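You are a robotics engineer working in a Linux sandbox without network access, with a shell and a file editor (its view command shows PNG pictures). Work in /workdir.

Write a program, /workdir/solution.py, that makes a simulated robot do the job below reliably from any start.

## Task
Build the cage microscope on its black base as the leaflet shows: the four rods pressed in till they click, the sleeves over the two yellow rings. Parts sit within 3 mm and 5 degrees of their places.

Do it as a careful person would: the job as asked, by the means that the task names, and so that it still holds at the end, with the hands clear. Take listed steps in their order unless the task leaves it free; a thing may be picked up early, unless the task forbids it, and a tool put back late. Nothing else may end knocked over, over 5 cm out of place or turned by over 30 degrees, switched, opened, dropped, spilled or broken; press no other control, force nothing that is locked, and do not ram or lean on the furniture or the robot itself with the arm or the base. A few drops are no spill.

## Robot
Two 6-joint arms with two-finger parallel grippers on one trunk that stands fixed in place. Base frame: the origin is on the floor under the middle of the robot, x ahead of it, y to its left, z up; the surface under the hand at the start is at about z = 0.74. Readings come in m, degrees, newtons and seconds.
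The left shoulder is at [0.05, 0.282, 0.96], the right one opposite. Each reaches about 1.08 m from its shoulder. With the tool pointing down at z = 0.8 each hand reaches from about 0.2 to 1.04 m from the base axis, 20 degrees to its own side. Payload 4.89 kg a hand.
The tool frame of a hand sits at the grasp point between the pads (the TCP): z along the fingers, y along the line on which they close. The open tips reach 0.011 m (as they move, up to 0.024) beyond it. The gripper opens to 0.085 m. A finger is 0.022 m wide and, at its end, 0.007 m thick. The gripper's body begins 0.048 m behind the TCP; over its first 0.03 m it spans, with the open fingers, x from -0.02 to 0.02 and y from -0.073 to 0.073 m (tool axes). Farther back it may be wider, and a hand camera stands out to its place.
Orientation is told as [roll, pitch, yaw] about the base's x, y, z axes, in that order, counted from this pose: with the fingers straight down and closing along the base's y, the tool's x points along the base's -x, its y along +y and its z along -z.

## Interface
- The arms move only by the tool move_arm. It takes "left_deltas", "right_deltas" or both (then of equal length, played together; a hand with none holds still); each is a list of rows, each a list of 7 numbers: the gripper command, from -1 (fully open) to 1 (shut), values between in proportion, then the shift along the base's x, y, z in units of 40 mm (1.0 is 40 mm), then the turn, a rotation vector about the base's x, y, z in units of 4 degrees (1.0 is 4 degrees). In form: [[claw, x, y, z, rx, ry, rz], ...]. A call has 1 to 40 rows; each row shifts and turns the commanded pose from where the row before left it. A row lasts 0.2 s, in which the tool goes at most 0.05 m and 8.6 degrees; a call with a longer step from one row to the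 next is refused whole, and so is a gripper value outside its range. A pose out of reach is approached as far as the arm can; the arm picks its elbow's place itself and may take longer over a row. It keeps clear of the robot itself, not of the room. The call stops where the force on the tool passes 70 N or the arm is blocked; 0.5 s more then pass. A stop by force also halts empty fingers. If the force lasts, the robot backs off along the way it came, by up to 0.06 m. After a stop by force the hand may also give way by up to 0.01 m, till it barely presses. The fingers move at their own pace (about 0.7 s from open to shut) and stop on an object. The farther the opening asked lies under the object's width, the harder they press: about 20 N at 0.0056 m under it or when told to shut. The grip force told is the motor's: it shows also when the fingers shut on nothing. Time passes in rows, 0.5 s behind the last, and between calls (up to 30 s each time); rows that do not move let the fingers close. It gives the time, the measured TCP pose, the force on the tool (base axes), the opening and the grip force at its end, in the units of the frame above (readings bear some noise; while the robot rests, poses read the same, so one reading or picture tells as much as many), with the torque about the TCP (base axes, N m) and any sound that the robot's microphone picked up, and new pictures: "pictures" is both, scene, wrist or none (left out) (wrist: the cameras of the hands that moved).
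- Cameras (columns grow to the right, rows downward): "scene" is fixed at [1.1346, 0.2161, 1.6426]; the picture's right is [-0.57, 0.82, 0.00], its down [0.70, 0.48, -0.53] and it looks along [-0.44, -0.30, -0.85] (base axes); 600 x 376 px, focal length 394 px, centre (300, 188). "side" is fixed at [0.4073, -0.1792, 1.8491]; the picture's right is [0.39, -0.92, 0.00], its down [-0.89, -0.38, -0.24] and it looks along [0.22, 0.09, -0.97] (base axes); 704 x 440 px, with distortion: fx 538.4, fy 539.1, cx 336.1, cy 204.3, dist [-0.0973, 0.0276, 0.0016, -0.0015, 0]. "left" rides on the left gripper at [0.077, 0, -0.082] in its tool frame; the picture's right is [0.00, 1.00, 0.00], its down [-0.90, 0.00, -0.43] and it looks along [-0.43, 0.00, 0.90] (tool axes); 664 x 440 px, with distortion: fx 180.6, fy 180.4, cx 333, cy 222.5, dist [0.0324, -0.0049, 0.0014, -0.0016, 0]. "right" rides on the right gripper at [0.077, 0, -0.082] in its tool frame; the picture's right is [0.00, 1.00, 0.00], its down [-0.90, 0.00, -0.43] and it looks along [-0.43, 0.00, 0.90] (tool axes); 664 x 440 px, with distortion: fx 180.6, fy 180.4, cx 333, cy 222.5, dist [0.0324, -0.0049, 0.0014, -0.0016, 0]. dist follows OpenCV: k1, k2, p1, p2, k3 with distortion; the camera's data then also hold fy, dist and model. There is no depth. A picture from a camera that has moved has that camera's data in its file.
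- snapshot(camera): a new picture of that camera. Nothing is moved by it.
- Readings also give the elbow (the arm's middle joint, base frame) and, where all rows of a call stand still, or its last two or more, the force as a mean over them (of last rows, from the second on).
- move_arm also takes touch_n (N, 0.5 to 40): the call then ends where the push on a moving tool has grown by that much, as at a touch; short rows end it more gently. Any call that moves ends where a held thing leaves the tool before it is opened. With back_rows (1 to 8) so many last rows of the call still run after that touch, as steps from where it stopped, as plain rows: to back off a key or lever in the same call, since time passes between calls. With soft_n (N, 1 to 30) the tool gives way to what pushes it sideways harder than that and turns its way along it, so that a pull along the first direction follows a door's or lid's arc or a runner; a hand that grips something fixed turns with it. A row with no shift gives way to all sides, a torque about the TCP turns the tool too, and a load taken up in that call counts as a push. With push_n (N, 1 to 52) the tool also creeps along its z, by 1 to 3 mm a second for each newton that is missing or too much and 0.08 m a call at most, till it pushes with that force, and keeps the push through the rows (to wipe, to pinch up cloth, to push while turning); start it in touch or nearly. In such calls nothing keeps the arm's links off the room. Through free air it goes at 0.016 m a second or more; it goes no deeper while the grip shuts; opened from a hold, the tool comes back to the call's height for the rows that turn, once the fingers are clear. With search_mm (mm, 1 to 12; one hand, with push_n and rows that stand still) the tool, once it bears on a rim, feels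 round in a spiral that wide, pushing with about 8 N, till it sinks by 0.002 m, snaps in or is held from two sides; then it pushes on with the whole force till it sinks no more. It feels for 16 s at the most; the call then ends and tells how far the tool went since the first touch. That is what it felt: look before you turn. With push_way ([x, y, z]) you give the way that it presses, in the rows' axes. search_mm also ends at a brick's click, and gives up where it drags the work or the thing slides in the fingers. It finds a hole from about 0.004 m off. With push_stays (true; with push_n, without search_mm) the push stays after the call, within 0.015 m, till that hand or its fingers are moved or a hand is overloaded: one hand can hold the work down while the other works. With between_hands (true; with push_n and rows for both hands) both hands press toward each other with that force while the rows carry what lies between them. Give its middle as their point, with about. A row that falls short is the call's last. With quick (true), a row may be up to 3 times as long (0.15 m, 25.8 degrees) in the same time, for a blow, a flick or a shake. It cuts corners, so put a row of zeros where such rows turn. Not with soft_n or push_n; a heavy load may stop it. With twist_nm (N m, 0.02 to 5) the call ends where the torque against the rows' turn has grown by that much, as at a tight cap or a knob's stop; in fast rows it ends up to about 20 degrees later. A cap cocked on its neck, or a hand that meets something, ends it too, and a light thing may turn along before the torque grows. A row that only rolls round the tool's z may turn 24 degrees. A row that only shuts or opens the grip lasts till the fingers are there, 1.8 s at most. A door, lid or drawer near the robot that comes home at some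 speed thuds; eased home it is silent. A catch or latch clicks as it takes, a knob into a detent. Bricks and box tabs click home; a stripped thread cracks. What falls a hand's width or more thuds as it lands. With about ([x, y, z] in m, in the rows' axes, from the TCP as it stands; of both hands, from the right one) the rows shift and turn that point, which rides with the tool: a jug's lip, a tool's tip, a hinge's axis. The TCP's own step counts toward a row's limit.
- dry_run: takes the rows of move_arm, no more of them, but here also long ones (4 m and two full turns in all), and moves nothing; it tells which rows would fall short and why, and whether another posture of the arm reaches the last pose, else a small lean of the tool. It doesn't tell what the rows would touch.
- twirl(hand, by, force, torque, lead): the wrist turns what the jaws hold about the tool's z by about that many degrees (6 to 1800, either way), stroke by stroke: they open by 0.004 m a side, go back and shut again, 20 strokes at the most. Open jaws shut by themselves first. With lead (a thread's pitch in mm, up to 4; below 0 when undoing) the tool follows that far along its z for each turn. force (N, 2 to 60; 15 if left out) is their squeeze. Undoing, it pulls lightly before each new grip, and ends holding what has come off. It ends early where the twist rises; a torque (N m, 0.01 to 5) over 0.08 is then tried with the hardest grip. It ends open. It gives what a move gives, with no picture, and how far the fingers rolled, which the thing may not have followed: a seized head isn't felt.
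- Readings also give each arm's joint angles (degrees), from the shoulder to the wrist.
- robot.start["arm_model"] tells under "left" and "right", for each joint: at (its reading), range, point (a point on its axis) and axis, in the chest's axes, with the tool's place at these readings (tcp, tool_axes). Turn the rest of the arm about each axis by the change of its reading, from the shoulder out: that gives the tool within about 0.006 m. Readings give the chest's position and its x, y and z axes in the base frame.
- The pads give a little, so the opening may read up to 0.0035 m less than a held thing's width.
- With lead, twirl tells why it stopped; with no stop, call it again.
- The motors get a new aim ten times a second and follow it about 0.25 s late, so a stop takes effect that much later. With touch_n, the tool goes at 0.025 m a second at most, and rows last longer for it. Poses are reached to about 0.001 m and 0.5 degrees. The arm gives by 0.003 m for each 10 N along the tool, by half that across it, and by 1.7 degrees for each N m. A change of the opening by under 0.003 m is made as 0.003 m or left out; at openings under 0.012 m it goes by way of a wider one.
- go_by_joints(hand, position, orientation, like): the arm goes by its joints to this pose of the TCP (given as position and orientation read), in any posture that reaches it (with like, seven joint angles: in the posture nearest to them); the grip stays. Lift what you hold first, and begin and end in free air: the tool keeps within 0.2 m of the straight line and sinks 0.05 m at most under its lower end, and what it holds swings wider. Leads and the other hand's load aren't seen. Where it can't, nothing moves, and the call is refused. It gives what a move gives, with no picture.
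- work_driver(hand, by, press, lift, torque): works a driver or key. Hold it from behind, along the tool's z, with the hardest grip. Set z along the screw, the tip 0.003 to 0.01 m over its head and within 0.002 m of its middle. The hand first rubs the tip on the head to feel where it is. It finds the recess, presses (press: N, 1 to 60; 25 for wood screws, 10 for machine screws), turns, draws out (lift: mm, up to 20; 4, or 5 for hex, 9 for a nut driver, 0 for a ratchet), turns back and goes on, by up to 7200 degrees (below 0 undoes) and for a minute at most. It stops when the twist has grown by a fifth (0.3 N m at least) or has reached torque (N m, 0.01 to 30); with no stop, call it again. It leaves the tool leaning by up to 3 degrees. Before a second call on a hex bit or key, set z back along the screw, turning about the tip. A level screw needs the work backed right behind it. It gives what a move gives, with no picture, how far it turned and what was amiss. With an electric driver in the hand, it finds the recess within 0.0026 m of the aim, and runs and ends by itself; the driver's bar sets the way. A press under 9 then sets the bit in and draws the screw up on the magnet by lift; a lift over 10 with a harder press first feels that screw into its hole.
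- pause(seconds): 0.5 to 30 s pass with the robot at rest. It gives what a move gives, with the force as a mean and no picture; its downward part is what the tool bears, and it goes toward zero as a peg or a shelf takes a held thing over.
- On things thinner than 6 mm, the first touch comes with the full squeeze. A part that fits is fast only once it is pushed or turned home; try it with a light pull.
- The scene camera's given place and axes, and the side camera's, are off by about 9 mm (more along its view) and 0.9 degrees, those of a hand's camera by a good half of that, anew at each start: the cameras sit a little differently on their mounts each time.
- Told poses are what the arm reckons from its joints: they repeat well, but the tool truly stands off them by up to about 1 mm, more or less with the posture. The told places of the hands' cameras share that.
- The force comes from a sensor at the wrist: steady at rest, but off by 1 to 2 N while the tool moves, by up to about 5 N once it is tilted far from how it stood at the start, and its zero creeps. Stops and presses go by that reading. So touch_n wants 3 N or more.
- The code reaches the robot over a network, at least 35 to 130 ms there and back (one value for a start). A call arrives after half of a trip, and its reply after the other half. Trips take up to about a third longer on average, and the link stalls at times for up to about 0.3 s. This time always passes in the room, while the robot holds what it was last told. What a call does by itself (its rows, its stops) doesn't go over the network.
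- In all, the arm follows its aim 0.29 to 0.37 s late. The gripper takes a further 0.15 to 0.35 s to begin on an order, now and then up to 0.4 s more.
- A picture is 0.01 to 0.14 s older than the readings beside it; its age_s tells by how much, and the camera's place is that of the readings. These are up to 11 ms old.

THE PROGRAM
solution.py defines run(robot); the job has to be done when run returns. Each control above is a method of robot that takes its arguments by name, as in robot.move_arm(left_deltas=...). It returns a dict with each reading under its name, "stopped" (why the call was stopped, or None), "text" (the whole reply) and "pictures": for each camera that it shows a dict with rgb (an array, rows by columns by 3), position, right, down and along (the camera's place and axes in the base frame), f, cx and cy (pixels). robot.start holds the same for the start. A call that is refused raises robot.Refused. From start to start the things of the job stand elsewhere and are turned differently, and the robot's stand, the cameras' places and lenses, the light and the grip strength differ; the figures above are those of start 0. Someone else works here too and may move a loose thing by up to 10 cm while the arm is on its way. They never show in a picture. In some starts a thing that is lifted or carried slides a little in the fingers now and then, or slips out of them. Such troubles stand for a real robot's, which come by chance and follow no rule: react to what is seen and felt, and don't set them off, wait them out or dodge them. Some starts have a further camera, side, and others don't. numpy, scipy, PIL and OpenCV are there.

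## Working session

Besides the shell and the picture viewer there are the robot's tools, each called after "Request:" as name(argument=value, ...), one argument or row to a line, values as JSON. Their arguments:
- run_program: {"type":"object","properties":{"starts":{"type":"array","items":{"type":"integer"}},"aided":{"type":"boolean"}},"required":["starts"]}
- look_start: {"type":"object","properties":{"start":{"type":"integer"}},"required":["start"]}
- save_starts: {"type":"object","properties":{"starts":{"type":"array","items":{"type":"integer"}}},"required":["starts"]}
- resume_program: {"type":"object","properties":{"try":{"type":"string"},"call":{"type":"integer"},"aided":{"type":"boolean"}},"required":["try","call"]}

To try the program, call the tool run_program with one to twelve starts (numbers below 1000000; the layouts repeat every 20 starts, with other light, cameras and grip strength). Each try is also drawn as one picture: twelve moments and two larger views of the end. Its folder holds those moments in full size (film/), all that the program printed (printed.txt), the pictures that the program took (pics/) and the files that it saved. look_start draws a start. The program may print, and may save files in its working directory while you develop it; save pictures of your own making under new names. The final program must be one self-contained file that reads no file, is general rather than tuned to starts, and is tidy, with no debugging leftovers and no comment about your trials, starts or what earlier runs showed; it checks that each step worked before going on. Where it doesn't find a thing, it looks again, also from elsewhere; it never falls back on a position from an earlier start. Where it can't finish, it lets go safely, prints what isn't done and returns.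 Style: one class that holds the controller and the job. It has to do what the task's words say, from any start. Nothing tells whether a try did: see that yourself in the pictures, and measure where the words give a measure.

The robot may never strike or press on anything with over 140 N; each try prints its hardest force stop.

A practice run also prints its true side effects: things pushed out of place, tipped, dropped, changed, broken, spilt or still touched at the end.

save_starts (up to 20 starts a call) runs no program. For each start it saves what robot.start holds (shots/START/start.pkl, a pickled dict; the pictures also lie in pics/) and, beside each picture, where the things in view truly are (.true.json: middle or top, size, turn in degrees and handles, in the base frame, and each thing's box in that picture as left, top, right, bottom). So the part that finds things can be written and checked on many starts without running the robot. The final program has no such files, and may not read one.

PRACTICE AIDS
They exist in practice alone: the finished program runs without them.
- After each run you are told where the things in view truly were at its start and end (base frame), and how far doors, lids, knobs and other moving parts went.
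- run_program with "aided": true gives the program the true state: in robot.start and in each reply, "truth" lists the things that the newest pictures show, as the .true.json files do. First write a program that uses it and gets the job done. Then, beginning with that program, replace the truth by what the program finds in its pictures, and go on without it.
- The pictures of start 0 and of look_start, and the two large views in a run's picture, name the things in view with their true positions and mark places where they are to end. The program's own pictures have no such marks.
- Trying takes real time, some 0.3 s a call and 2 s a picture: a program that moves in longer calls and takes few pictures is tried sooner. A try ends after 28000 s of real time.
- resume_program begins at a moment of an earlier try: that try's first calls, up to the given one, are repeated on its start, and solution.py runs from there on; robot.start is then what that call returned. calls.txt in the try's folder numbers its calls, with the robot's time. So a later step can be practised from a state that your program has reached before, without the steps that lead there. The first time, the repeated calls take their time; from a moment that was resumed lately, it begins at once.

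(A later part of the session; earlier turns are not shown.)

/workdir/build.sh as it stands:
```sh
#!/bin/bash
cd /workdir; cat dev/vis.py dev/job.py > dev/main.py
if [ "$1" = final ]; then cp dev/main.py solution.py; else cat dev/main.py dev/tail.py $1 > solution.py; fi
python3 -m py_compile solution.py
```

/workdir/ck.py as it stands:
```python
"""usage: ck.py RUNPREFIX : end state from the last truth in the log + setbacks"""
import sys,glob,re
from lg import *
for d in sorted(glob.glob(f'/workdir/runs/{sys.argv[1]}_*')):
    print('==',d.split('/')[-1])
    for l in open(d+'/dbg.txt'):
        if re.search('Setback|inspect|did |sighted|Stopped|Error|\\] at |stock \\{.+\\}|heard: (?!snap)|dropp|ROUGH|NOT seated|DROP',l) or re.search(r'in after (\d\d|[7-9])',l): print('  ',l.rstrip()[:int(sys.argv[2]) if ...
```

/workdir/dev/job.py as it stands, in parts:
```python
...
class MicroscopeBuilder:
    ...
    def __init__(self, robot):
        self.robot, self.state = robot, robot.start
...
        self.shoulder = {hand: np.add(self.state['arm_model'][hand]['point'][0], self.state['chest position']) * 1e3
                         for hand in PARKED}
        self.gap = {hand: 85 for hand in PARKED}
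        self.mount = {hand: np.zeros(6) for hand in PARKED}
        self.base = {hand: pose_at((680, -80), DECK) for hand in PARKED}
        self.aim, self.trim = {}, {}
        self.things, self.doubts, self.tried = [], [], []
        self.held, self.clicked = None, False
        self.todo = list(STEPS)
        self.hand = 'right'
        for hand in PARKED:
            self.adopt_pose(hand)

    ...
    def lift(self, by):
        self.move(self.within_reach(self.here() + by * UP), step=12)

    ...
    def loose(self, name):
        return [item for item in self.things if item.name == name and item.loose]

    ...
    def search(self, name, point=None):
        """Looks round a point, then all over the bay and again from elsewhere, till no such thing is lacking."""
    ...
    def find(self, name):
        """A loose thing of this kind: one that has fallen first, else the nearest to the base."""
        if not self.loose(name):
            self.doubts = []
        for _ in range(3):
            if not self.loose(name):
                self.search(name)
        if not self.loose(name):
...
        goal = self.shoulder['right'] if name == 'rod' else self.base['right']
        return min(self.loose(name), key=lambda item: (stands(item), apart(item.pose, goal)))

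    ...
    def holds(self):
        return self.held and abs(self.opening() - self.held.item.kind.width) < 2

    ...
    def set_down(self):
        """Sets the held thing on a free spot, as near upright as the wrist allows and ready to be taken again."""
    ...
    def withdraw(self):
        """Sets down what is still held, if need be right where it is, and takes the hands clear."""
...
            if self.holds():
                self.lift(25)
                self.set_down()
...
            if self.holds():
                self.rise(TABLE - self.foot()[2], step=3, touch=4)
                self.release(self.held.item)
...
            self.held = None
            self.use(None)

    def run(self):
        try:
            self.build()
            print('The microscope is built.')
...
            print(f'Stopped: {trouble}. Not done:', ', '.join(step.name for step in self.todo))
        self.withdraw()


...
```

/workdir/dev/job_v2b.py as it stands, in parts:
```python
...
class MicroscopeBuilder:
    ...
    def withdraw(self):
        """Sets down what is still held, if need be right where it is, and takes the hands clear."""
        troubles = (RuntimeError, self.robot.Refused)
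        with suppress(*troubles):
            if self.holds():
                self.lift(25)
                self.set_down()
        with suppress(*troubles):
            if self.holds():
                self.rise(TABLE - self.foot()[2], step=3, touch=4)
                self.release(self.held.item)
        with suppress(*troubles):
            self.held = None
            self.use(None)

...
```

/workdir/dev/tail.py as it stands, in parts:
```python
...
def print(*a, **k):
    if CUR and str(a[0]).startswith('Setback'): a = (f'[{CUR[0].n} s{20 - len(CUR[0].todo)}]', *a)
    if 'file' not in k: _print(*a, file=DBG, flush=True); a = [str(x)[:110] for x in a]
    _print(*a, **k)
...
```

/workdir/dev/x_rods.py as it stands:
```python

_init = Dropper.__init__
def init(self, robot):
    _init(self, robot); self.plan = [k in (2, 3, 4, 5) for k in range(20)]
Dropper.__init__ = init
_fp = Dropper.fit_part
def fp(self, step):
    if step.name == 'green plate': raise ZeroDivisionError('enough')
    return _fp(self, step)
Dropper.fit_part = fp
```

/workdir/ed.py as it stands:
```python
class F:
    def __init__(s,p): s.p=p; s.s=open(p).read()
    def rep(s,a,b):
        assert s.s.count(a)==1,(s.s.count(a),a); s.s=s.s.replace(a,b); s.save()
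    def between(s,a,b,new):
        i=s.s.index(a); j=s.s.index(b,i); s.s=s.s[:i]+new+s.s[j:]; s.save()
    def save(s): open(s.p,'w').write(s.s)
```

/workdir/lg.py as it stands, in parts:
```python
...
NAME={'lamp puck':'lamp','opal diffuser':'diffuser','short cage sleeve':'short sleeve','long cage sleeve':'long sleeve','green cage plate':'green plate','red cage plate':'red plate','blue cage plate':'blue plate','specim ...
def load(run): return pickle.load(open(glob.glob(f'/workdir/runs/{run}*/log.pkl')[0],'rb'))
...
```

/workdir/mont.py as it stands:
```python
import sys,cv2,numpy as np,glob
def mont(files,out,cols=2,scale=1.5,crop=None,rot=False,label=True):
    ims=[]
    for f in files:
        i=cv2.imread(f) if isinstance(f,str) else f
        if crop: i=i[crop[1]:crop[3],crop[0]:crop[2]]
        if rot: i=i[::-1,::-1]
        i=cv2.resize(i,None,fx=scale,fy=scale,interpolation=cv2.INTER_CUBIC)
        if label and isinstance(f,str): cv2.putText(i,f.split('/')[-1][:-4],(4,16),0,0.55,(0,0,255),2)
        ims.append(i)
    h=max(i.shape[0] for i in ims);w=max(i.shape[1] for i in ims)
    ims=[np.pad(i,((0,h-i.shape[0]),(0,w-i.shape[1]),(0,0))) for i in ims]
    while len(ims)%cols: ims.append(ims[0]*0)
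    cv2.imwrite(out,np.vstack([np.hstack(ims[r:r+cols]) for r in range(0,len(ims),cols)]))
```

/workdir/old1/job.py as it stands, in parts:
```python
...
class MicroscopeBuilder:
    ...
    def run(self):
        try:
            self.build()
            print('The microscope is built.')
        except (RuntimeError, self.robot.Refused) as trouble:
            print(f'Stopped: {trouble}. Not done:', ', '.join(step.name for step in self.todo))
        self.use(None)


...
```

```bash
cd /workdir && python3 - <<'E'
from ed import F
f=F('dev/job.py')
f.rep('''            self.doubts = []
            self.search(name)
        if not self.loose(name):
            raise RuntimeError(f'no {name} is to be seen')
''','''            self.doubts = []
        for _ in range(3):
            if not self.loose(name):
                self.search(name)
        if not self.loose(name):
            raise LookupError(f'no {name} is to be seen')
''')
f.rep('''        troubles = (RuntimeError, self.robot.Refused)
        with suppress(*troubles):
            if self.holds():
                self.lift(25)
                self.set_down()
        with suppress(*troubles):''','''        with suppress(*self.troubles):
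            if self.holds():
                self.lift(25)
                self.set_down()
        with suppress(*self.troubles):''')
f.rep('''        with suppress(*troubles):
            self.held = None''','''        with suppress(*self.troubles):
            self.held = None''')
f.rep('''except (RuntimeError, self.robot.Refused) as trouble:''','''except self.troubles as trouble:''')
f.rep('''        self.robot, self.state = robot, robot.start
''','''        self.robot, self.state = robot, robot.start
        self.troubles = RuntimeError, LookupError, robot.Refused
''')
t=F('dev/x_rods.py'); t.rep("KeyError","ZeroDivisionError")
E
./build.sh
```

```text
(no output)
```

Request:
run_program(
  starts=[46,47,48,49,50,51,52,53],
  aided=true,
)

```text
start 46: the program ran to its end; ended at 1401 s after 623 calls; force stops 0; side effects: none; picture: runs/029_start46/film.png
truly, at the start (base frame, m): lamp puck middle [0.856, -0.083, 0.753], turned 87.0 degrees; opal diffuser middle [0.746, -0.526, 0.745], turned -91.0 degrees; short cage sleeve middle [0.638, -0.192, 0.752], turned -124.0 degrees; short cage sleeve middle [0.783, -0.275, 0.752], turned 161.0 degrees; green cage plate middle [0.816, 0.035, 0.745], turned -49.0 degrees; short cage sleeve middle [0.825, 0.179, 0.752], turned 27.0 degrees; short cage sleeve middle [0.611, 0.039, 0.752], turned -147.0 degrees; red cage plate middle [0.73, 0.223, 0.745], turned 156.0 degrees; long cage sleeve middle [0.89, 0.039, 0.757], turned -138.0 degrees; long cage sleeve middle [0.676, -0.145, 0.757], turned -37.0 degrees; blue cage plate middle [0.625, 0.228, 0.745], turned -157.0 degrees; specimen cell middle [0.653, -0.363, 0.747], turned -83.0 degrees; cage objective middle [0.854, -0.512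, 0.756], turned 66.0 degrees; draw tube middle [0.86, -0.348, 0.767], turned 90.0 degrees; cage eyepiece middle [0.678, -0.304, 0.76], turned -46.0 degrees; eyepiece cover middle [0.628, -0.467, 0.746], turned -166.0 degrees
truly, at the end (base frame, m): lamp puck middle [0.765, -0.17, 0.758], turned 87.0 degrees; opal diffuser middle [0.765, -0.17, 0.768], turned -91.0 degrees; short cage sleeve middle [0.785, -0.19, 0.772], turned -169.0 degrees; short cage sleeve middle [0.745, -0.15, 0.772], turned 79.0 degrees; green cage plate middle [0.765, -0.17, 0.79], turned -89.0 degrees; short cage sleeve middle [0.745, -0.15, 0.807], turned -14.0 degrees; short cage sleeve middle [0.785, -0.19, 0.807], turned 169.0 degrees; red cage plate middle [0.765, -0.17, 0.825], turned 180.0 degrees; long cage sleeve middle [0.745, -0.15, 0.847], turned 65.0 degrees; long cage sleeve middle [0.785, -0.19, 0.847], turned -67.0 degrees; blue cage plate middle [0.765, -0.17, 0.87], turned -180.0 degrees; specimen cell middle [0.765, -0.17, 0.796], turned -77.0 degrees; cage objective middle [0.765, -0.17, 0.825], turned 65.0 degrees; draw tube middle [0.765, -0.17, 0.888], turned 91.0 degrees; cage eyepiece middle [0.765, -0.17, 0.917], turned -53.0 degrees; eyepiece cover middle [0.765, -0.17, 0.934], turned -166.0 degrees
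[201 s6] Setback: the short sleeve sticks above its seat.
[388 s15] Setback: stopped in row 9 (left hand): the held thing left the tool; the commanded pose is now the measured on
[412 s15] Setback: the fingers missed the long sleeve.
[433 s15] Setback: the fingers missed the long sleeve.
The microscope is built.
cpu 66

start 47: the program ran to its end; ended at 1032 s after 468 calls; force stops 0; side effects: none; picture: runs/029_start47/film.png
truly, at the start (base frame, m): lamp puck middle [0.648, -0.325, 0.753], turned -141.0 degrees; opal diffuser middle [0.856, -0.379, 0.745], turned 139.0 degrees; short cage sleeve middle [0.597, 0.071, 0.752], turned 152.0 degrees; short cage sleeve middle [0.728, -0.05, 0.752], turned -97.0 degrees; green cage plate middle [0.668, -0.003, 0.745], turned 100.0 degrees; short cage sleeve middle [0.771, 0.23, 0.752], turned 72.0 degrees; short cage sleeve middle [0.831, 0.172, 0.752], turned -119.0 degrees; red cage plate middle [0.854, 0.239, 0.745], turned -72.0 degrees; long cage sleeve middle [0.582, -0.028, 0.757], turned 123.0 degrees; long cage sleeve middle [0.708, 0.177, 0.757], turned -43.0 degrees; blue cage plate middle [0.845, 0.044, 0.745], turned -14.0 degrees; specimen cell middle [0.676, -0.232, 0.747], turned 41.0 degrees; cage objective middle [0.589, -0.286, 0.756], turned -171.0 degrees; draw tube middle [0.859, -0.267, 0.767], turned -46.0 degrees; cage eyepiece middle [0.822, -0.478, 0.76], turned 86.0 degrees; eyepiece cover middle [0.784, -0.38, 0.746], turned -111.0 degrees
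truly, at the end (base frame, m): lamp puck middle [0.765, -0.17, 0.758], turned -137.0 degrees; opal diffuser middle [0.765, -0.17, 0.768], turned 139.0 degrees; short cage sleeve middle [0.745, -0.15, 0.773], turned 90.0 degrees; short cage sleeve middle [0.785, -0.19, 0.772], turned -146.0 degrees; green cage plate middle [0.765, -0.17, 0.79], turned 90.0 degrees; short cage sleeve middle [0.745, -0.15, 0.807], turned 29.0 degrees; short cage sleeve middle [0.785, -0.19, 0.807], turned 124.0 degrees; red cage plate middle [0.765, -0.17, 0.825], turned -90.0 degrees; long cage sleeve middle [0.785, -0.19, 0.847], turned 79.0 degrees; long cage sleeve middle [0.745, -0.15, 0.847], turned -147.0 degrees; blue cage plate middle [0.765, -0.17, 0.87], turned 0.0 degrees; specimen cell middle [0.765, -0.17, 0.796], turned 39.0 degrees; cage objective middle [0.765, -0.169, 0.825], turned -171.0 degrees; draw tube middle [0.765, -0.17, 0.888], turned -46.0 degrees; cage eyepiece middle [0.765, -0.17, 0.917], turned 87.0 degrees; eyepiece cover middle [0.766, -0.17, 0.934], turned -110.0 degrees
[52 s0] Setback: the lamp is not where it was.
The microscope is built.
cpu 38

start 48: the program ran to its end; ended at 1096 s after 493 calls; force stops 0; side effects: none; picture: runs/029_start48/film.png
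truly, at the start (base frame, m): lamp puck middle [0.752, -0.258, 0.753], turned 56.0 degrees; opal diffuser middle [0.644, -0.369, 0.745], turned -128.0 degrees; short cage sleeve middle [0.547, 0.047, 0.752], turned 152.0 degrees; short cage sleeve middle [0.616, -0.016, 0.752], turned -175.0 degrees; green cage plate middle [0.802, 0.099, 0.745], turned -14.0 degrees; short cage sleeve middle [0.615, -0.085, 0.752], turned 154.0 degrees; short cage sleeve middle [0.824, 0.248, 0.752], turned 29.0 degrees; red cage plate middle [0.603, 0.169, 0.745], turned 112.0 degrees; long cage sleeve middle [0.813, 0.325, 0.757], turned -175.0 degrees; long cage sleeve middle [0.652, -0.062, 0.757], turned 177.0 degrees; blue cage plate middle [0.744, 0.418, 0.745], turned -5.0 degrees; specimen cell middle [0.566, -0.089, 0.747], turned 54.0 degrees; cage objective middle [0.601, -0.157, 0.756], turned -86.0 degrees; draw tube middle [0.595, 0.069, 0.767], turned 90.0 degrees; cage eyepiece middle [0.538, -0.162, 0.76], turned -172.0 degrees; eyepiece cover middle [0.674, 0.081, 0.746], turned 107.0 degrees
truly, at the end (base frame, m): lamp puck middle [0.714, -0.02, 0.758], turned 56.0 degrees; opal diffuser middle [0.715, -0.02, 0.768], turned -128.0 degrees; short cage sleeve middle [0.735, -0.04, 0.807], turned 101.0 degrees; short cage sleeve middle [0.735, -0.04, 0.773], turned 124.0 degrees; green cage plate middle [0.715, -0.02, 0.79], turned 0.0 degrees; short cage sleeve middle [0.695, 0.0, 0.772], turned 102.0 degrees; short cage sleeve middle [0.695, 0.0, 0.807], turned -19.0 degrees; red cage plate middle [0.715, -0.02, 0.825], turned 90.0 degrees; long cage sleeve middle [0.695, -0.001, 0.847], turned 140.0 degrees; long cage sleeve middle [0.735, -0.04, 0.847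], turned 132.0 degrees; blue cage plate middle [0.715, -0.021, 0.87], turned 0.0 degrees; specimen cell middle [0.715, -0.02, 0.796], turned 56.0 degrees; cage objective middle [0.715, -0.02, 0.825], turned -85.0 degrees; draw tube middle [0.715, -0.021, 0.888], turned 89.0 degrees; cage eyepiece middle [0.715, -0.021, 0.917], turned -172.0 degrees; eyepiece cover middle [0.715, -0.021, 0.934], turned 167.0 degrees
[55 s0] Setback: the fingers missed the lamp.
[293 s10] Setback: the short sleeve does not go in.
The microscope is built.
cpu 38

start 49: the program ran to its end; ended at 1152 s after 540 calls; force stops 0; side effects: none; picture: runs/029_start49/film.png
truly, at the start (base frame, m): lamp puck middle [0.509, -0.318, 0.753], turned 2.0 degrees; opal diffuser middle [0.481, -0.136, 0.745], turned -133.0 degrees; short cage sleeve middle [0.496, -0.014, 0.752], turned -31.0 degrees; short cage sleeve middle [0.658, -0.122, 0.752], turned 101.0 degrees; green cage plate middle [0.59, 0.139, 0.745], turned 101.0 degrees; short cage sleeve middle [0.449, 0.035, 0.752], turned 123.0 degrees; short cage sleeve middle [0.727, 0.298, 0.752], turned 180.0 degrees; red cage plate middle [0.659, 0.369, 0.745], turned 94.0 degrees; long cage sleeve middle [0.578, 0.203, 0.757], turned 125.0 degrees; long cage sleeve middle [0.721, 0.167, 0.757], turned 96.0 degrees; blue cage plate middle [0.678, 0.08, 0.745], turned 16.0 degrees; specimen cell middle [0.667, -0.392, 0.747], turned 1.0 degrees; cage objective middle [0.634, 0.212, 0.756], turned 117.0 degrees; draw tube middle [0.5, -0.224, 0.767], turned 37.0 degrees; cage eyepiece middle [0.508, 0.045, 0.76], turned -167.0 degrees; eyepiece cover middle [0.696, -0.192, 0.746], turned 3.0 degrees
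truly, at the end (base frame, m): lamp puck middle [0.615, -0.02, 0.758], turned 3.0 degrees; opal diffuser middle [0.615, -0.02, 0.768], turned -133.0 degrees; short cage sleeve middle [0.595, 0.0, 0.772], turned -83.0 degrees; short cage sleeve middle [0.635, -0.041, 0.773], turned 31.0 degrees; green cage plate middle [0.615, -0.02, 0.79], turned 90.0 degrees; short cage sleeve middle [0.635, -0.041, 0.807], turned 79.0 degrees; short cage sleeve middle [0.595, 0.0, 0.807], turned 134.0 degrees; red cage plate middle [0.615, -0.021, 0.825], turned 90.0 degrees; long cage sleeve middle [0.595, -0.001, 0.847], turned 79.0 degrees; long cage sleeve middle [0.635, -0.04, 0.847], turned 51.0 degrees; blue cage plate middle [0.615, -0.021, 0.87], turned 90.0 degrees; specimen cell middle [0.615, -0.02, 0.796], turned 13.0 degrees; cage objective middle [0.615, -0.021, 0.825], turned 117.0 degrees; draw tube middle [0.615, -0.021, 0.888], turned 37.0 degrees; cage eyepiece middle [0.615, -0.021, 0.917], turned -58.0 degrees; eyepiece cover middle [0.615, -0.021, 0.934], turned 3.0 degrees
[195 s6] Setback: the fingers missed the short sleeve.
[439 s18] Setback: stopped in row 6 (left hand): the held thing left the tool; the commanded pose is now the measured on
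[469 s18] Setback: the eyepiece is not where it was.
The microscope is built.
cpu 62

start 50: the program ran to its end; ended at 927 s after 437 calls; force stops 0; side effects: none; picture: runs/029_start50/film.png
truly, at the start (base frame, m): lamp puck middle [0.505, -0.122, 0.753], turned -14.0 degrees; opal diffuser middle [0.76, -0.191, 0.745], turned -83.0 degrees; short cage sleeve middle [0.761, -0.139, 0.752], turned 57.0 degrees; short cage sleeve middle [0.694, -0.045, 0.752], turned -17.0 degrees; green cage plate middle [0.529, -0.039, 0.745], turned 72.0 degrees; short cage sleeve middle [0.588, -0.251, 0.752], turned 174.0 degrees; short cage sleeve middle [0.557, -0.105, 0.752], turned 154.0 degrees; red cage plate middle [0.732, 0.017, 0.745], turned -78.0 degrees; long cage sleeve middle [0.518, 0.125, 0.757], turned -168.0 degrees; long cage sleeve middle [0.705, 0.188, 0.757], turned 132.0 degrees; blue cage plate middle [0.723, -0.31, 0.745], turned -21.0 degrees; specimen cell middle [0.707, -0.507, 0.747], turned 86.0 degrees; cage objective middle [0.736, -0.055, 0.756], turned -130.0 degrees; draw tube middle [0.535, -0.405, 0.767], turned -158.0 degrees; cage eyepiece middle [0.567, -0.35, 0.76], turned 11.0 degrees; eyepiece cover middle [0.752, -0.418, 0.746], turned 171.0 degrees
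truly, at the end (base frame, m): lamp puck middle [0.665, -0.17, 0.758], turned -15.0 degrees; opal diffuser middle [0.665, -0.17, 0.768], turned -83.0 degrees; short cage sleeve middle [0.685, -0.19, 0.772], turned 56.0 degrees; short cage sleeve middle [0.685, -0.19, 0.807], turned -61.0 degrees; green cage plate middle [0.665, -0.17, 0.79], turned 90.0 degrees; short cage sleeve middle [0.645, -0.15, 0.807], turned 126.0 degrees; short cage sleeve middle [0.645, -0.151, 0.772], turned 99.0 degrees; red cage plate middle [0.665, -0.17, 0.825], turned -90.0 degrees; long cage sleeve middle [0.685, -0.19, 0.847], turned 147.0 degrees; long cage sleeve middle [0.645, -0.15, 0.847], turned 85.0 degrees; blue cage plate middle [0.665, -0.171, 0.87], turned 0.0 degrees; specimen cell middle [0.665, -0.17, 0.796], turned 79.0 degrees; cage objective middle [0.665, -0.17, 0.825], turned -129.0 degrees; draw tube middle [0.665, -0.171, 0.888], turned -158.0 degrees; cage eyepiece middle [0.665, -0.17, 0.917], turned 11.0 degrees; eyepiece cover middle [0.665, -0.171, 0.934], turned 171.0 degrees
[192 s7] Setback: the short sleeve is not where it was.
The microscope is built.
cpu 37

start 51: the program ran to its end; ended at 973 s after 432 calls; force stops 0; side effects: none; picture: runs/029_start51/film.png
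truly, at the start (base frame, m): lamp puck middle [0.527, -0.249, 0.753], turned -92.0 degrees; opal diffuser middle [0.469, 0.12, 0.745], turned 136.0 degrees; short cage sleeve middle [0.709, 0.002, 0.752], turned -125.0 degrees; short cage sleeve middle [0.435, 0.184, 0.752], turned 30.0 degrees; green cage plate middle [0.447, 0.383, 0.745], turned -119.0 degrees; short cage sleeve middle [0.552, 0.235, 0.752], turned 114.0 degrees; short cage sleeve middle [0.436, 0.243, 0.752], turned -148.0 degrees; red cage plate middle [0.694, 0.405, 0.745], turned 145.0 degrees; long cage sleeve middle [0.599, 0.216, 0.757], turned 57.0 degrees; long cage sleeve middle [0.732, 0.243, 0.757], turned -35.0 degrees; blue cage plate middle [0.707, 0.179, 0.745], turned 56.0 degrees; specimen cell middle [0.653, -0.27, 0.747], turned 41.0 degrees; cage objective middle [0.581, -0.33, 0.756], turned -133.0 degrees; draw tube middle [0.698, -0.077, 0.767], turned 175.0 degrees; cage eyepiece middle [0.688, -0.135, 0.76], turned -71.0 degrees; eyepiece cover middle [0.49, 0.0, 0.746], turned -154.0 degrees
truly, at the end (base frame, m): lamp puck middle [0.615, 0.029, 0.758], turned -93.0 degrees; opal diffuser middle [0.615, 0.029, 0.768], turned 136.0 degrees; short cage sleeve middle [0.635, 0.01, 0.772], turned 147.0 degrees; short cage sleeve middle [0.635, 0.01, 0.807], turned -11.0 degrees; green cage plate middle [0.615, 0.03, 0.79], turned -90.0 degrees; short cage sleeve middle [0.595, 0.05, 0.772], turned 74.0 degrees; short cage sleeve middle [0.595, 0.05, 0.807], turned 168.0 degrees; red cage plate middle [0.615, 0.03, 0.825], turned 90.0 degrees; long cage sleeve middle [0.635, 0.01, 0.847], turned 12.0 degrees; long cage sleeve middle [0.595, 0.049, 0.847], turned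 -81.0 degrees; blue cage plate middle [0.615, 0.029, 0.87], turned 90.0 degrees; specimen cell middle [0.615, 0.03, 0.796], turned 38.0 degrees; cage objective middle [0.615, 0.029, 0.825], turned -133.0 degrees; draw tube middle [0.615, 0.029, 0.888], turned 175.0 degrees; cage eyepiece middle [0.615, 0.029, 0.917], turned -71.0 degrees; eyepiece cover middle [0.615, 0.029, 0.934], turned -154.0 degrees
The microscope is built.
cpu 32

start 52: the program ran to its end; ended at 837 s after 390 calls; force stops 0; side effects: none; picture: runs/029_start52/film.png
truly, at the start (base frame, m): lamp puck middle [0.539, -0.219, 0.753], turned 158.0 degrees; opal diffuser middle [0.81, -0.18, 0.745], turned -17.0 degrees; short cage sleeve middle [0.722, 0.287, 0.752], turned 60.0 degrees; short cage sleeve middle [0.822, 0.076, 0.752], turned 110.0 degrees; green cage plate middle [0.574, 0.319, 0.745], turned 75.0 degrees; short cage sleeve middle [0.817, 0.007, 0.752], turned -48.0 degrees; short cage sleeve middle [0.782, 0.023, 0.752], turned -46.0 degrees; red cage plate middle [0.675, 0.06, 0.745], turned -94.0 degrees; long cage sleeve middle [0.541, -0.157, 0.757], turned -118.0 degrees; long cage sleeve middle [0.824, 0.305, 0.757], turned 63.0 degrees; blue cage plate middle [0.715, 0.146, 0.745], turned -107.0 degrees; specimen cell middle [0.764, -0.318, 0.747], turned 91.0 degrees; cage objective middle [0.602, -0.149, 0.756], turned 16.0 degrees; draw tube middle [0.594, -0.085, 0.767], turned -93.0 degrees; cage eyepiece middle [0.78, -0.259, 0.76], turned 15.0 degrees; eyepiece cover middle [0.604, -0.373, 0.746], turned 128.0 degrees
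truly, at the end (base frame, m): lamp puck middle [0.715, -0.07, 0.758], turned 157.0 degrees; opal diffuser middle [0.715, -0.07, 0.768], turned -17.0 degrees; short cage sleeve middle [0.695, -0.05, 0.807], turned 12.0 degrees; short cage sleeve middle [0.735, -0.09, 0.807], turned 55.0 degrees; green cage plate middle [0.715, -0.07, 0.79], turned 90.0 degrees; short cage sleeve middle [0.695, -0.05, 0.772], turned -98.0 degrees; short cage sleeve middle [0.735, -0.091, 0.773], turned -92.0 degrees; red cage plate middle [0.715, -0.07, 0.825], turned -90.0 degrees; long cage sleeve middle [0.735, -0.09, 0.847], turned -164.0 degrees; long cage sleeve middle [0.695, -0.05, 0.847], turned 18.0 degrees; blue cage plate middle [0.715, -0.071, 0.87], turned -90.0 degrees; specimen cell middle [0.715, -0.07, 0.796], turned 92.0 degrees; cage objective middle [0.715, -0.07, 0.825], turned 46.0 degrees; draw tube middle [0.714, -0.07, 0.888], turned -93.0 degrees; cage eyepiece middle [0.715, -0.07, 0.917], turned 14.0 degrees; eyepiece cover middle [0.715, -0.07, 0.934], turned 127.0 degrees
The microscope is built.
cpu 31

start 53: the program ran to its end; ended at 1074 s after 494 calls; force stops 0; side effects: none; picture: runs/029_start53/film.png
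truly, at the start (base frame, m): lamp puck middle [0.714, -0.252, 0.753], turned 116.0 degrees; opal diffuser middle [0.443, -0.139, 0.745], turned -21.0 degrees; short cage sleeve middle [0.57, -0.114, 0.752], turned 134.0 degrees; short cage sleeve middle [0.534, -0.126, 0.752], turned 160.0 degrees; green cage plate middle [0.702, 0.215, 0.745], turned -170.0 degrees; short cage sleeve middle [0.592, 0.15, 0.752], turned 150.0 degrees; short cage sleeve middle [0.588, 0.113, 0.752], turned -60.0 degrees; red cage plate middle [0.47, 0.261, 0.745], turned 95.0 degrees; long cage sleeve middle [0.639, 0.232, 0.757], turned 72.0 degrees; long cage sleeve middle [0.474, 0.099, 0.757], turned -3.0 degrees; blue cage plate middle [0.688, 0.122, 0.745], turned 42.0 degrees; specimen cell middle [0.49, -0.042, 0.747], turned -21.0 degrees; cage objective middle [0.453, -0.33, 0.756], turned -78.0 degrees; draw tube middle [0.718, -0.101, 0.767], turned -170.0 degrees; cage eyepiece middle [0.475, 0.023, 0.76], turned -170.0 degrees; eyepiece cover middle [0.501, -0.209, 0.746], turned -7.0 degrees
truly, at the end (base frame, m): lamp puck middle [0.615, -0.02, 0.758], turned 116.0 degrees; opal diffuser middle [0.615, -0.02, 0.768], turned -22.0 degrees; short cage sleeve middle [0.635, -0.04, 0.772], turned -16.0 degrees; short cage sleeve middle [0.595, 0.0, 0.773], turned 112.0 degrees; green cage plate middle [0.615, -0.02, 0.79], turned -90.0 degrees; short cage sleeve middle [0.595, 0.0, 0.807], turned 102.0 degrees; short cage sleeve middle [0.635, -0.04, 0.807], turned -147.0 degrees; red cage plate middle [0.615, -0.02, 0.825], turned 90.0 degrees; long cage sleeve middle [0.595, 0.0, 0.847], turned 12.0 degrees; long cage sleeve middle [0.635, -0.04, 0.847],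 turned -48.0 degrees; blue cage plate middle [0.615, -0.021, 0.87], turned 0.0 degrees; specimen cell middle [0.616, -0.02, 0.796], turned -18.0 degrees; cage objective middle [0.615, -0.02, 0.825], turned -78.0 degrees; draw tube middle [0.615, -0.02, 0.888], turned -170.0 degrees; cage eyepiece middle [0.615, -0.021, 0.917], turned -79.0 degrees; eyepiece cover middle [0.615, -0.021, 0.934], turned -10.0 degrees
[209 s8] Setback: stopped in row 5 (left hand): the held thing left the tool; the commanded pose is now the measured on
[344 s15] Setback: stopped in row 5 (left hand): the held thing left the tool; the commanded pose is now the measured on
[414 s18] Setback: stopped in row 6 (right hand): the held thing left the tool; the commanded pose is now the measured o
[455 s18] Setback: the eyepiece sticks above its seat.
The microscope is built.
cpu 44
```

```bash
cd /workdir; python3 ck.py 029 190
```

```text
== 029_start46
   [143 t316 l] did return_rod [683.2 130.7 920.    0.    0.    0. ] rod [682.5 131.  813.    0.    0.    0. ] s0.70 e0
   [143 t316 l] did set_down [683.2 130.7 920.    0.    0.    0. ] rod [682.5 131.  813.    0.    0.    0. ] s0.70 e0
   [201 s6] Setback: the short sleeve sticks above its seat.
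   [207 t463 r] did set_down [705.3 -30.2 837.8   0.    0.    0. ] short sleeve [705.  -30.2 752.5   0.    0.    0. ] s0.70 e0
   [207 t463 r] did recover [705.3 -30.2 837.8   0.    0.    0. ] short sleeve [705.  -30.2 752.5   0.    0.    0. ] s0.70 e0
   [298 t648 l] did set_down [784.7  79.8 838.6   0.    0.    0. ] short sleeve [785.   79.8 752.5   0.    0.    0. ] s0.70 e0
   [330 t728 l] did set_down [725.   79.8 826.4  90.    0.    0. ] red plate [725.   79.8 745.   90.    0.    0. ] s0.70 e0
   [388 t857 l] at [865.2  30.5 904.2  -0.1  -0.2   0.2] ['fit_part', 'set_down', 'travel'] [-0.1  0.8  0.3] 0.0
   [388 t857 l] heard: thud
   [388 s15] Setback: stopped in row 9 (left hand): the held thing left the tool; the commanded pose is now the measured one.
   [405 t892 r] inspect long sleeve [778.5 -84.6 747.  160.6   0.   90. ] s0.78 e0 -> long sleeve [778.7 -84.5 753.  342.7   0.   90. ] s0.45 e15
   [405 t892 r] did recover [778.5 -84.6 817.   80.    0.    0. ] long sleeve [778.7 -84.5 753.  342.7   0.   90. ] s0.45 e15
   [412 s15] Setback: the fingers missed the long sleeve.
   [427 t948 r] inspect long sleeve [779.6 -83.7 747.  342.2   0.   90. ] s0.70 e0 -> long sleeve [779.9 -80.1 753.  344.9   0.   90. ] s0.46 e14
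   [427 t948 r] did recover [779.6 -83.7 817.   80.    0.    0. ] long sleeve [779.9 -80.1 753.  344.9   0.   90. ] s0.46 e14
   [433 s15] Setback: the fingers missed the long sleeve.
   [448 t1002 r] inspect long sleeve [673.  109.6 757.5   0.    0.    0. ] s0.30 e0 -> decoy
   [456 t1026 l] inspect long sleeve [826.  110.1 757.5   0.    0.    0. ] s0.28 e0 -> decoy
   [456 t1026 l] stock {'long sleeve': 1}
   [473 t1061 r] stock {'long sleeve': 1}
   [495 t1114 r] stock {'long sleeve': 1}
   [495 t1114 r] did recover [ 892.  -200.2  930.     0.     0.     0. ] long sleeve [ 784.9 -190.2  847.5   -0.     0.     0. ] s1.00 e0
   [519 t1175 r] inspect long sleeve [780.3 -78.6 747.  345.8   0.   90. ] s0.76 e0 -> long sleeve [780.2 -80.5 747.  345.4   0.   90. ] s0.72 e31
   [532 t1211 l] did set_down [ 734.1  -11.6  836.1 -120.     0.   -20. ] long sleeve [ 735.   -10.2  747.  -120.     0.    90. ] s0.70 e0
   [544 t1239 l] did set_down [735.3  -2.4 836.2  60.    0.   55. ] long sleeve [725.  -20.2 757.5  60.    0.    0. ] s0.70 e0
== 029_start47
   [52 s0] Setback: the lamp is not where it was.
   [66 t153 r] inspect lamp [ 578.  -371.7  753.     0.     0.     0. ] s0.79 e0 -> lamp [ 578.2 -371.7  753.     0.     0.     0. ] s0.67 e67
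   [66 t153 r] did recover [ 578.  -371.7  817.    80.     0.     0. ] lamp [ 578.2 -371.7  753.     0.     0.     0. ] s0.67 e67
   [160 t354 l] did return_rod [683.7 129.6 920.    0.    0.    0. ] rod [683.7 129.6 813.    0.    0.    0. ] s0.70 e0
   [160 t354 l] did set_down [683.7 129.6 920.    0.    0.    0. ] rod [683.7 129.6 813.    0.    0.    0. ] s0.70 e0
   [281 t625 l] did set_down [745.1  79.7 838.4   0.    0.    0. ] short sleeve [745.4  79.7 752.5   0.    0.    0. ] s0.70 e0
   [311 t697 l] did set_down [745.9  79.7 838.7   0.    0.    0. ] short sleeve [745.4  79.7 752.5   0.    0.    0. ] s0.70 e0
   [341 t773 l] did set_down [745.4  79.5 826.2  90.    0.    0. ] red plate [745.4  79.7 745.   90.    0.    0. ] s0.70 e0
== 029_start48
   [55 s0] Setback: the fingers missed the lamp.
   [70 t158 r] inspect lamp [ 770.4 -322.6  753.     0.     0.     0. ] s0.66 e0 -> lamp [ 770.7 -321.9  753.     0.     0.     0. ] s0.70 e64
   [70 t158 r] did recover [ 770.4 -322.6  817.    80.     0.     0. ] lamp [ 770.7 -321.9  753.     0.     0.     0. ] s0.70 e64
   [293 s10] Setback: the short sleeve does not go in.
   [299 t680 l] did set_down [575.3 -30.7 837.6   0.    0.    0. ] short sleeve [574.9 -30.7 752.5   0.    0.    0. ] s0.70 e0
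   [299 t680 l] did recover [575.3 -30.7 837.6   0.    0.    0. ] short sleeve [574.9 -30.7 752.5   0.    0.    0. ] s0.70 e0
   [338 t768 l]   in after 7 [-0.4  0.7] [ 0.1  0.  34.3]
   [391 t878 r] did set_down [579.8 -60.7 846.8   0.    0.  -20. ] long sleeve [584.9 -60.7 757.5   0.    0.    0. ] s0.64 e0
== 029_start49
   [54 t125 l] inspect eyepiece [508.   45.2 760.    0.    0.    0. ] s0.55 e0 -> eyepiece [507.6  44.9 760.    0.    0.    0. ] s0.79 e71
   [125 t274 l] sighted [ -0.4  -0.  122.4] -0.2
   [195 s6] Setback: the fingers missed the short sleeve.
   [210 t450 r] inspect short sleeve [721.1 -67.9 752.5   0.    0.    0. ] s0.86 e0 -> short sleeve [720.7 -68.2 752.5   0.    0.    0. ] s0.81 e61
   [210 t450 r] did recover [721.1 -67.9 817.   80.    0.    0. ] short sleeve [720.7 -68.2 752.5   0.    0.    0. ] s0.81 e61
   [302 t660 l]   in after 16 [0.5 0.7] [-0.2  0.  34.3]
   [439 t946 l] at [546.2  20.6 880.9  -0.2   0.    0.1] ['fit_part', 'travel'] [-0.7 -0.5 -0.2] 0.0
   [439 s18] Setback: stopped in row 6 (left hand): the held thing left the tool; the commanded pose is now the measured one.
   [454 t972 l] inspect eyepiece [483.5   2.3 754.1 223.4   0.   90. ] s0.85 e0 -> eyepiece [470.7 -10.4 754.1  42.8   0.   90. ] s0.69 e15
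   [454 t972 l] did recover [483.5   2.3 817.   80.    0.    0. ] eyepiece [470.7 -10.4 754.1  42.8   0.   90. ] s0.69 e15
   [466 t1001 l] did set_down [457.9   9.6 841.6   0.    0.  -35. ] eyepiece [475.2   9.6 760.    0.    0.    0. ] s0.69 e0
   [469 s18] Setback: the eyepiece is not where it was.
   [483 t1029 l] inspect eyepiece [490.   -2.2 760.    0.    0.  180. ] s0.77 e0 -> eyepiece [490.   -1.3 760.    0.    0.  180. ] s0.61 e45
   [483 t1029 l] did recover [490.   -2.2 820.   80.    0.    0. ] eyepiece [490.   -1.3 760.    0.    0.  180. ] s0.61 e45
   [495 t1058 l] did set_down [488.9   6.1 826.5  60.    0.   55. ] eyepiece [485.2  -0.4 754.1  60.    0.  -90. ] s0.61 e0
   [507 t1082 l] did set_down [481.9   1.1 841.2  60.    0.   55. ] eyepiece [475.2 -10.4 760.   60.    0.    0. ] s0.61 e0
== 029_start50
   [192 s7] Setback: the short sleeve is not where it was.
   [206 t443 r] inspect short sleeve [ 589.  -194.   752.5    0.     0.     0. ] s0.88 e0 -> short sleeve [ 588.8 -194.   752.5    0.     0.     0. ] s0.86 e37
   [206 t443 r] did recover [ 589.  -194.   902.2   80.     0.     0. ] short sleeve [ 588.8 -194.   752.5    0.     0.     0. ] s0.86 e37
   [218 t467 r] did set_down [ 520.5 -191.   837.5    0.     0.   -20. ] short sleeve [ 525.6 -191.   752.5    0.     0.     0. ] s0.70 e0
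== 029_start51
   [270 t617 l]   in after 7 [-0.8  1. ] [-0.   0.  34.5]
== 029_start52
== 029_start53
   [209 t471 l] at [678.3 150.7 784.2 -58.3   0.2   0.1] ['fit_part', 'travel'] [-0.1  1.  -0.1] 0.0
   [209 s8] Setback: stopped in row 5 (left hand): the held thing left the tool; the commanded pose is now the measured one.
   [224 t500 l] inspect green plate [695.  193.4 745.   16.3   0.    0. ] s0.94 e0 -> green plate [695.4 193.8 745.   15.8   0.    0. ] s0.86 e135
   [224 t500 l] did recover [695.  193.4 817.   80.    0.    0. ] green plate [695.4 193.8 745.   15.8   0.    0. ] s0.86 e135
   [344 t759 l] at [626.8 170.7 804.7  32.4   0.1  -0.3] ['fit_part', 'travel'] [0.8 0.9 0.5] 0.0
   [344 s15] Setback: stopped in row 5 (left hand): the held thing left the tool; the commanded pose is now the measured one.
   [359 t786 l] inspect long sleeve [633.5 201.7 757.5   0.    0.    0. ] s0.70 e0 -> long sleeve [633.8 201.5 757.5   0.    0.    0. ] s0.49 e36
   [359 t786 l] did recover [633.5 201.7 817.5  80.    0.    0. ] long sleeve [633.8 201.5 757.5   0.    0.    0. ] s0.49 e36
   [414 t900 r] at [541.    2.8 866.1  -0.3   0.4   0.3] ['fit_part', 'travel'] [ 0.  -0.1 -0.3] 0.0
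   [414 s18] Setback: stopped in row 6 (right hand): the held thing left the tool; the commanded pose is now the measured one.
   [429 t929 r] inspect eyepiece [502.9  60.5 754.1  94.2   0.   90. ] s0.85 e0 -> eyepiece [504.2  60.7 754.1  97.1   0.   90. ] s0.83 e58
   [429 t929 r] did recover [502.9  60.5 817.   80.    0.    0. ] eyepiece [504.2  60.7 754.1  97.1   0.   90. ] s0.83 e58
   [442 t970 l] did set_down [509.   89.5 839.7   0.    0.   55. ] eyepiece [495.5  89.5 760.    0.    0.    0. ] s0.70 e0
   [455 s18] Setback: the eyepiece sticks above its seat.
   [461 t1008 l] did set_down [476.2 -20.5 852.6   0.    0.    0. ] eyepiece [475.5 -20.5 760.    0.    0.    0. ] s0.70 e0
   [461 t1008 l] did recover [476.2 -20.5 852.6   0.    0.    0. ] eyepiece [475.5 -20.5 760.    0.    0.    0. ] s0.70 e0
```

```bash
cd /workdir && export OMP_NUM_THREADS=1 OPENBLAS_NUM_THREADS=1 && cat > tr.py <<'E'
"""usage: tr.py RUN name a b : truth of a thing in the logged views"""
from lg import *
L=load(sys.argv[1]); a,b=int(sys.argv[3]),int(sys.argv[4])
for e in L:
    if a<=e['n']<=b and e['truth']:
        out=[]
        for t in e['truth']:
            if NAME.get(t.get('name') or t.get('thing'))==sys.argv[2]:
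                out.append(str({k:(np.round(np.array(v)*1e3,1).tolist() if k in('middle','size','top') else v) for k,v in t.items() if k not in('name','box','handles')}))
        print(e['n'],e['tag'][-1:],*out)
E
python3 tr.py 029_start46 "long sleeve" 388 435 | cut -c1-260; python3 tr.py 029_start49 eyepiece 439 470 | cut -c1-200
```

```text
393 ['search'] {'centre': [0.779, -0.087, 0.747], 'size': [14.0, 14.0, 35.0], 'yaw': -109.0, 'tilt': 90, 'foot_top_z': [0.739, 0.756]} {'centre': [0.785, -0.19, 0.847], 'size': [14.0, 14.0, 35.0], 'yaw': -67.0, 'tilt': 0, 'foot_top_z': [0.83, 0.865]}
395 ['search'] {'centre': [0.779, -0.087, 0.747], 'size': [14.0, 14.0, 35.0], 'yaw': -109.0, 'tilt': 90, 'foot_top_z': [0.739, 0.756]} {'centre': [0.785, -0.19, 0.847], 'size': [14.0, 14.0, 35.0], 'yaw': -67.0, 'tilt': 0, 'foot_top_z': [0.83, 0.865]}
397 ['search'] {'centre': [0.779, -0.087, 0.747], 'size': [14.0, 14.0, 35.0], 'yaw': -109.0, 'tilt': 90, 'foot_top_z': [0.739, 0.756]} {'centre': [0.785, -0.19, 0.847], 'size': [14.0, 14.0, 35.0], 'yaw': -67.0, 'tilt': 0, 'foot_top_z': [0.83, 0.865]}
401 ['inspect'] {'centre': [0.779, -0.087, 0.747], 'size': [14.0, 14.0, 35.0], 'yaw': -109.0, 'tilt': 90, 'foot_top_z': [0.739, 0.756]} {'centre': [0.785, -0.19, 0.847], 'size': [14.0, 14.0, 35.0], 'yaw': -67.0, 'tilt': 0, 'foot_top_z': [0.83, 0.865]}
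403 ['inspect'] {'centre': [0.779, -0.087, 0.747], 'size': [14.0, 14.0, 35.0], 'yaw': -109.0, 'tilt': 90, 'foot_top_z': [0.739, 0.756]} {'centre': [0.785, -0.19, 0.847], 'size': [14.0, 14.0, 35.0], 'yaw': -67.0, 'tilt': 0, 'foot_top_z': [0.83, 0.865]}
405 ['inspect'] {'centre': [0.779, -0.087, 0.747], 'size': [14.0, 14.0, 35.0], 'yaw': -109.0, 'tilt': 90, 'foot_top_z': [0.739, 0.756]} {'centre': [0.785, -0.19, 0.847], 'size': [14.0, 14.0, 35.0], 'yaw': -67.0, 'tilt': 0, 'foot_top_z': [0.83, 0.865]}
409 ['pick'] {'centre': [0.779, -0.087, 0.747], 'size': [14.0, 14.0, 35.0], 'yaw': -109.0, 'tilt': 90, 'foot_top_z': [0.739, 0.756]} {'centre': [0.785, -0.19, 0.847], 'size': [14.0, 14.0, 35.0], 'yaw': -67.0, 'tilt': 0, 'foot_top_z': [0.83, 0.865]}
417 ['search'] {'centre': [0.78, -0.083, 0.747], 'size': [14.0, 14.0, 35.0], 'yaw': -106.0, 'tilt': 90, 'foot_top_z': [0.737, 0.757]} {'centre': [0.785, -0.19, 0.847], 'size': [14.0, 14.0, 35.0], 'yaw': -67.0, 'tilt': 0, 'foot_top_z': [0.83, 0.865]}
419 ['search'] {'centre': [0.78, -0.083, 0.747], 'size': [14.0, 14.0, 35.0], 'yaw': -106.0, 'tilt': 90, 'foot_top_z': [0.737, 0.757]} {'centre': [0.785, -0.19, 0.847], 'size': [14.0, 14.0, 35.0], 'yaw': -67.0, 'tilt': 0, 'foot_top_z': [0.83, 0.865]}
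421 ['search'] {'centre': [0.78, -0.083, 0.747], 'size': [14.0, 14.0, 35.0], 'yaw': -106.0, 'tilt': 90, 'foot_top_z': [0.737, 0.757]} {'centre': [0.785, -0.19, 0.847], 'size': [14.0, 14.0, 35.0], 'yaw': -67.0, 'tilt': 0, 'foot_top_z': [0.83, 0.865]}
423 ['inspect'] {'centre': [0.78, -0.083, 0.747], 'size': [14.0, 14.0, 35.0], 'yaw': -106.0, 'tilt': 90, 'foot_top_z': [0.737, 0.757]} {'centre': [0.785, -0.19, 0.847], 'size': [14.0, 14.0, 35.0], 'yaw': -67.0, 'tilt': 0, 'foot_top_z': [0.83, 0.865]}
425 ['inspect'] {'centre': [0.78, -0.083, 0.747], 'size': [14.0, 14.0, 35.0], 'yaw': -106.0, 'tilt': 90, 'foot_top_z': [0.737, 0.757]} {'centre': [0.785, -0.19, 0.847], 'size': [14.0, 14.0, 35.0], 'yaw': -67.0, 'tilt': 0, 'foot_top_z': [0.83, 0.865]}
427 ['inspect'] {'centre': [0.78, -0.083, 0.747], 'size': [14.0, 14.0, 35.0], 'yaw': -106.0, 'tilt': 90, 'foot_top_z': [0.737, 0.757]} {'centre': [0.785, -0.19, 0.847], 'size': [14.0, 14.0, 35.0], 'yaw': -67.0, 'tilt': 0, 'foot_top_z': [0.83, 0.865]}
430 ['pick'] {'centre': [0.78, -0.083, 0.747], 'size': [14.0, 14.0, 35.0], 'yaw': -106.0, 'tilt': 90, 'foot_top_z': [0.737, 0.757]} {'centre': [0.785, -0.19, 0.847], 'size': [14.0, 14.0, 35.0], 'yaw': -67.0, 'tilt': 0, 'foot_top_z': [0.83, 0.865]}
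444 ['search'] {'centre': [0.484, 0.003, 0.755], 'size': [29.0, 29.0, 40.0], 'yaw': -47.0, 'tilt': 90, 'foot_top_z': [0.735, 0.774]}
446 ['search'] {'centre': [0.484, 0.003, 0.755], 'size': [29.0, 29.0, 40.0], 'yaw': -47.0, 'tilt': 90, 'foot_top_z': [0.735, 0.774]}
448 ['search'] {'centre': [0.484, 0.003, 0.755], 'size': [29.0, 29.0, 40.0], 'yaw': -47.0, 'tilt': 90, 'foot_top_z': [0.735, 0.774]}
450 ['inspect'] {'centre': [0.484, 0.003, 0.755], 'size': [29.0, 29.0, 40.0], 'yaw': -47.0, 'tilt': 90, 'foot_top_z': [0.735, 0.774]}
452 ['inspect'] {'centre': [0.484, 0.003, 0.755], 'size': [29.0, 29.0, 40.0], 'yaw': -47.0, 'tilt': 90, 'foot_top_z': [0.735, 0.774]}
454 ['inspect'] {'centre': [0.484, 0.003, 0.755], 'size': [29.0, 29.0, 40.0], 'yaw': -47.0, 'tilt': 90, 'foot_top_z': [0.735, 0.774]}
457 ['pick'] {'centre': [0.484, 0.003, 0.755], 'size': [29.0, 29.0, 40.0], 'yaw': -47.0, 'tilt': 90, 'foot_top_z': [0.735, 0.774]}
469 ['pick'] {'centre': [0.491, -0.001, 0.76], 'size': [29.0, 29.0, 40.0], 'yaw': -66.0, 'tilt': 180, 'foot_top_z': [0.74, 0.78]}
```

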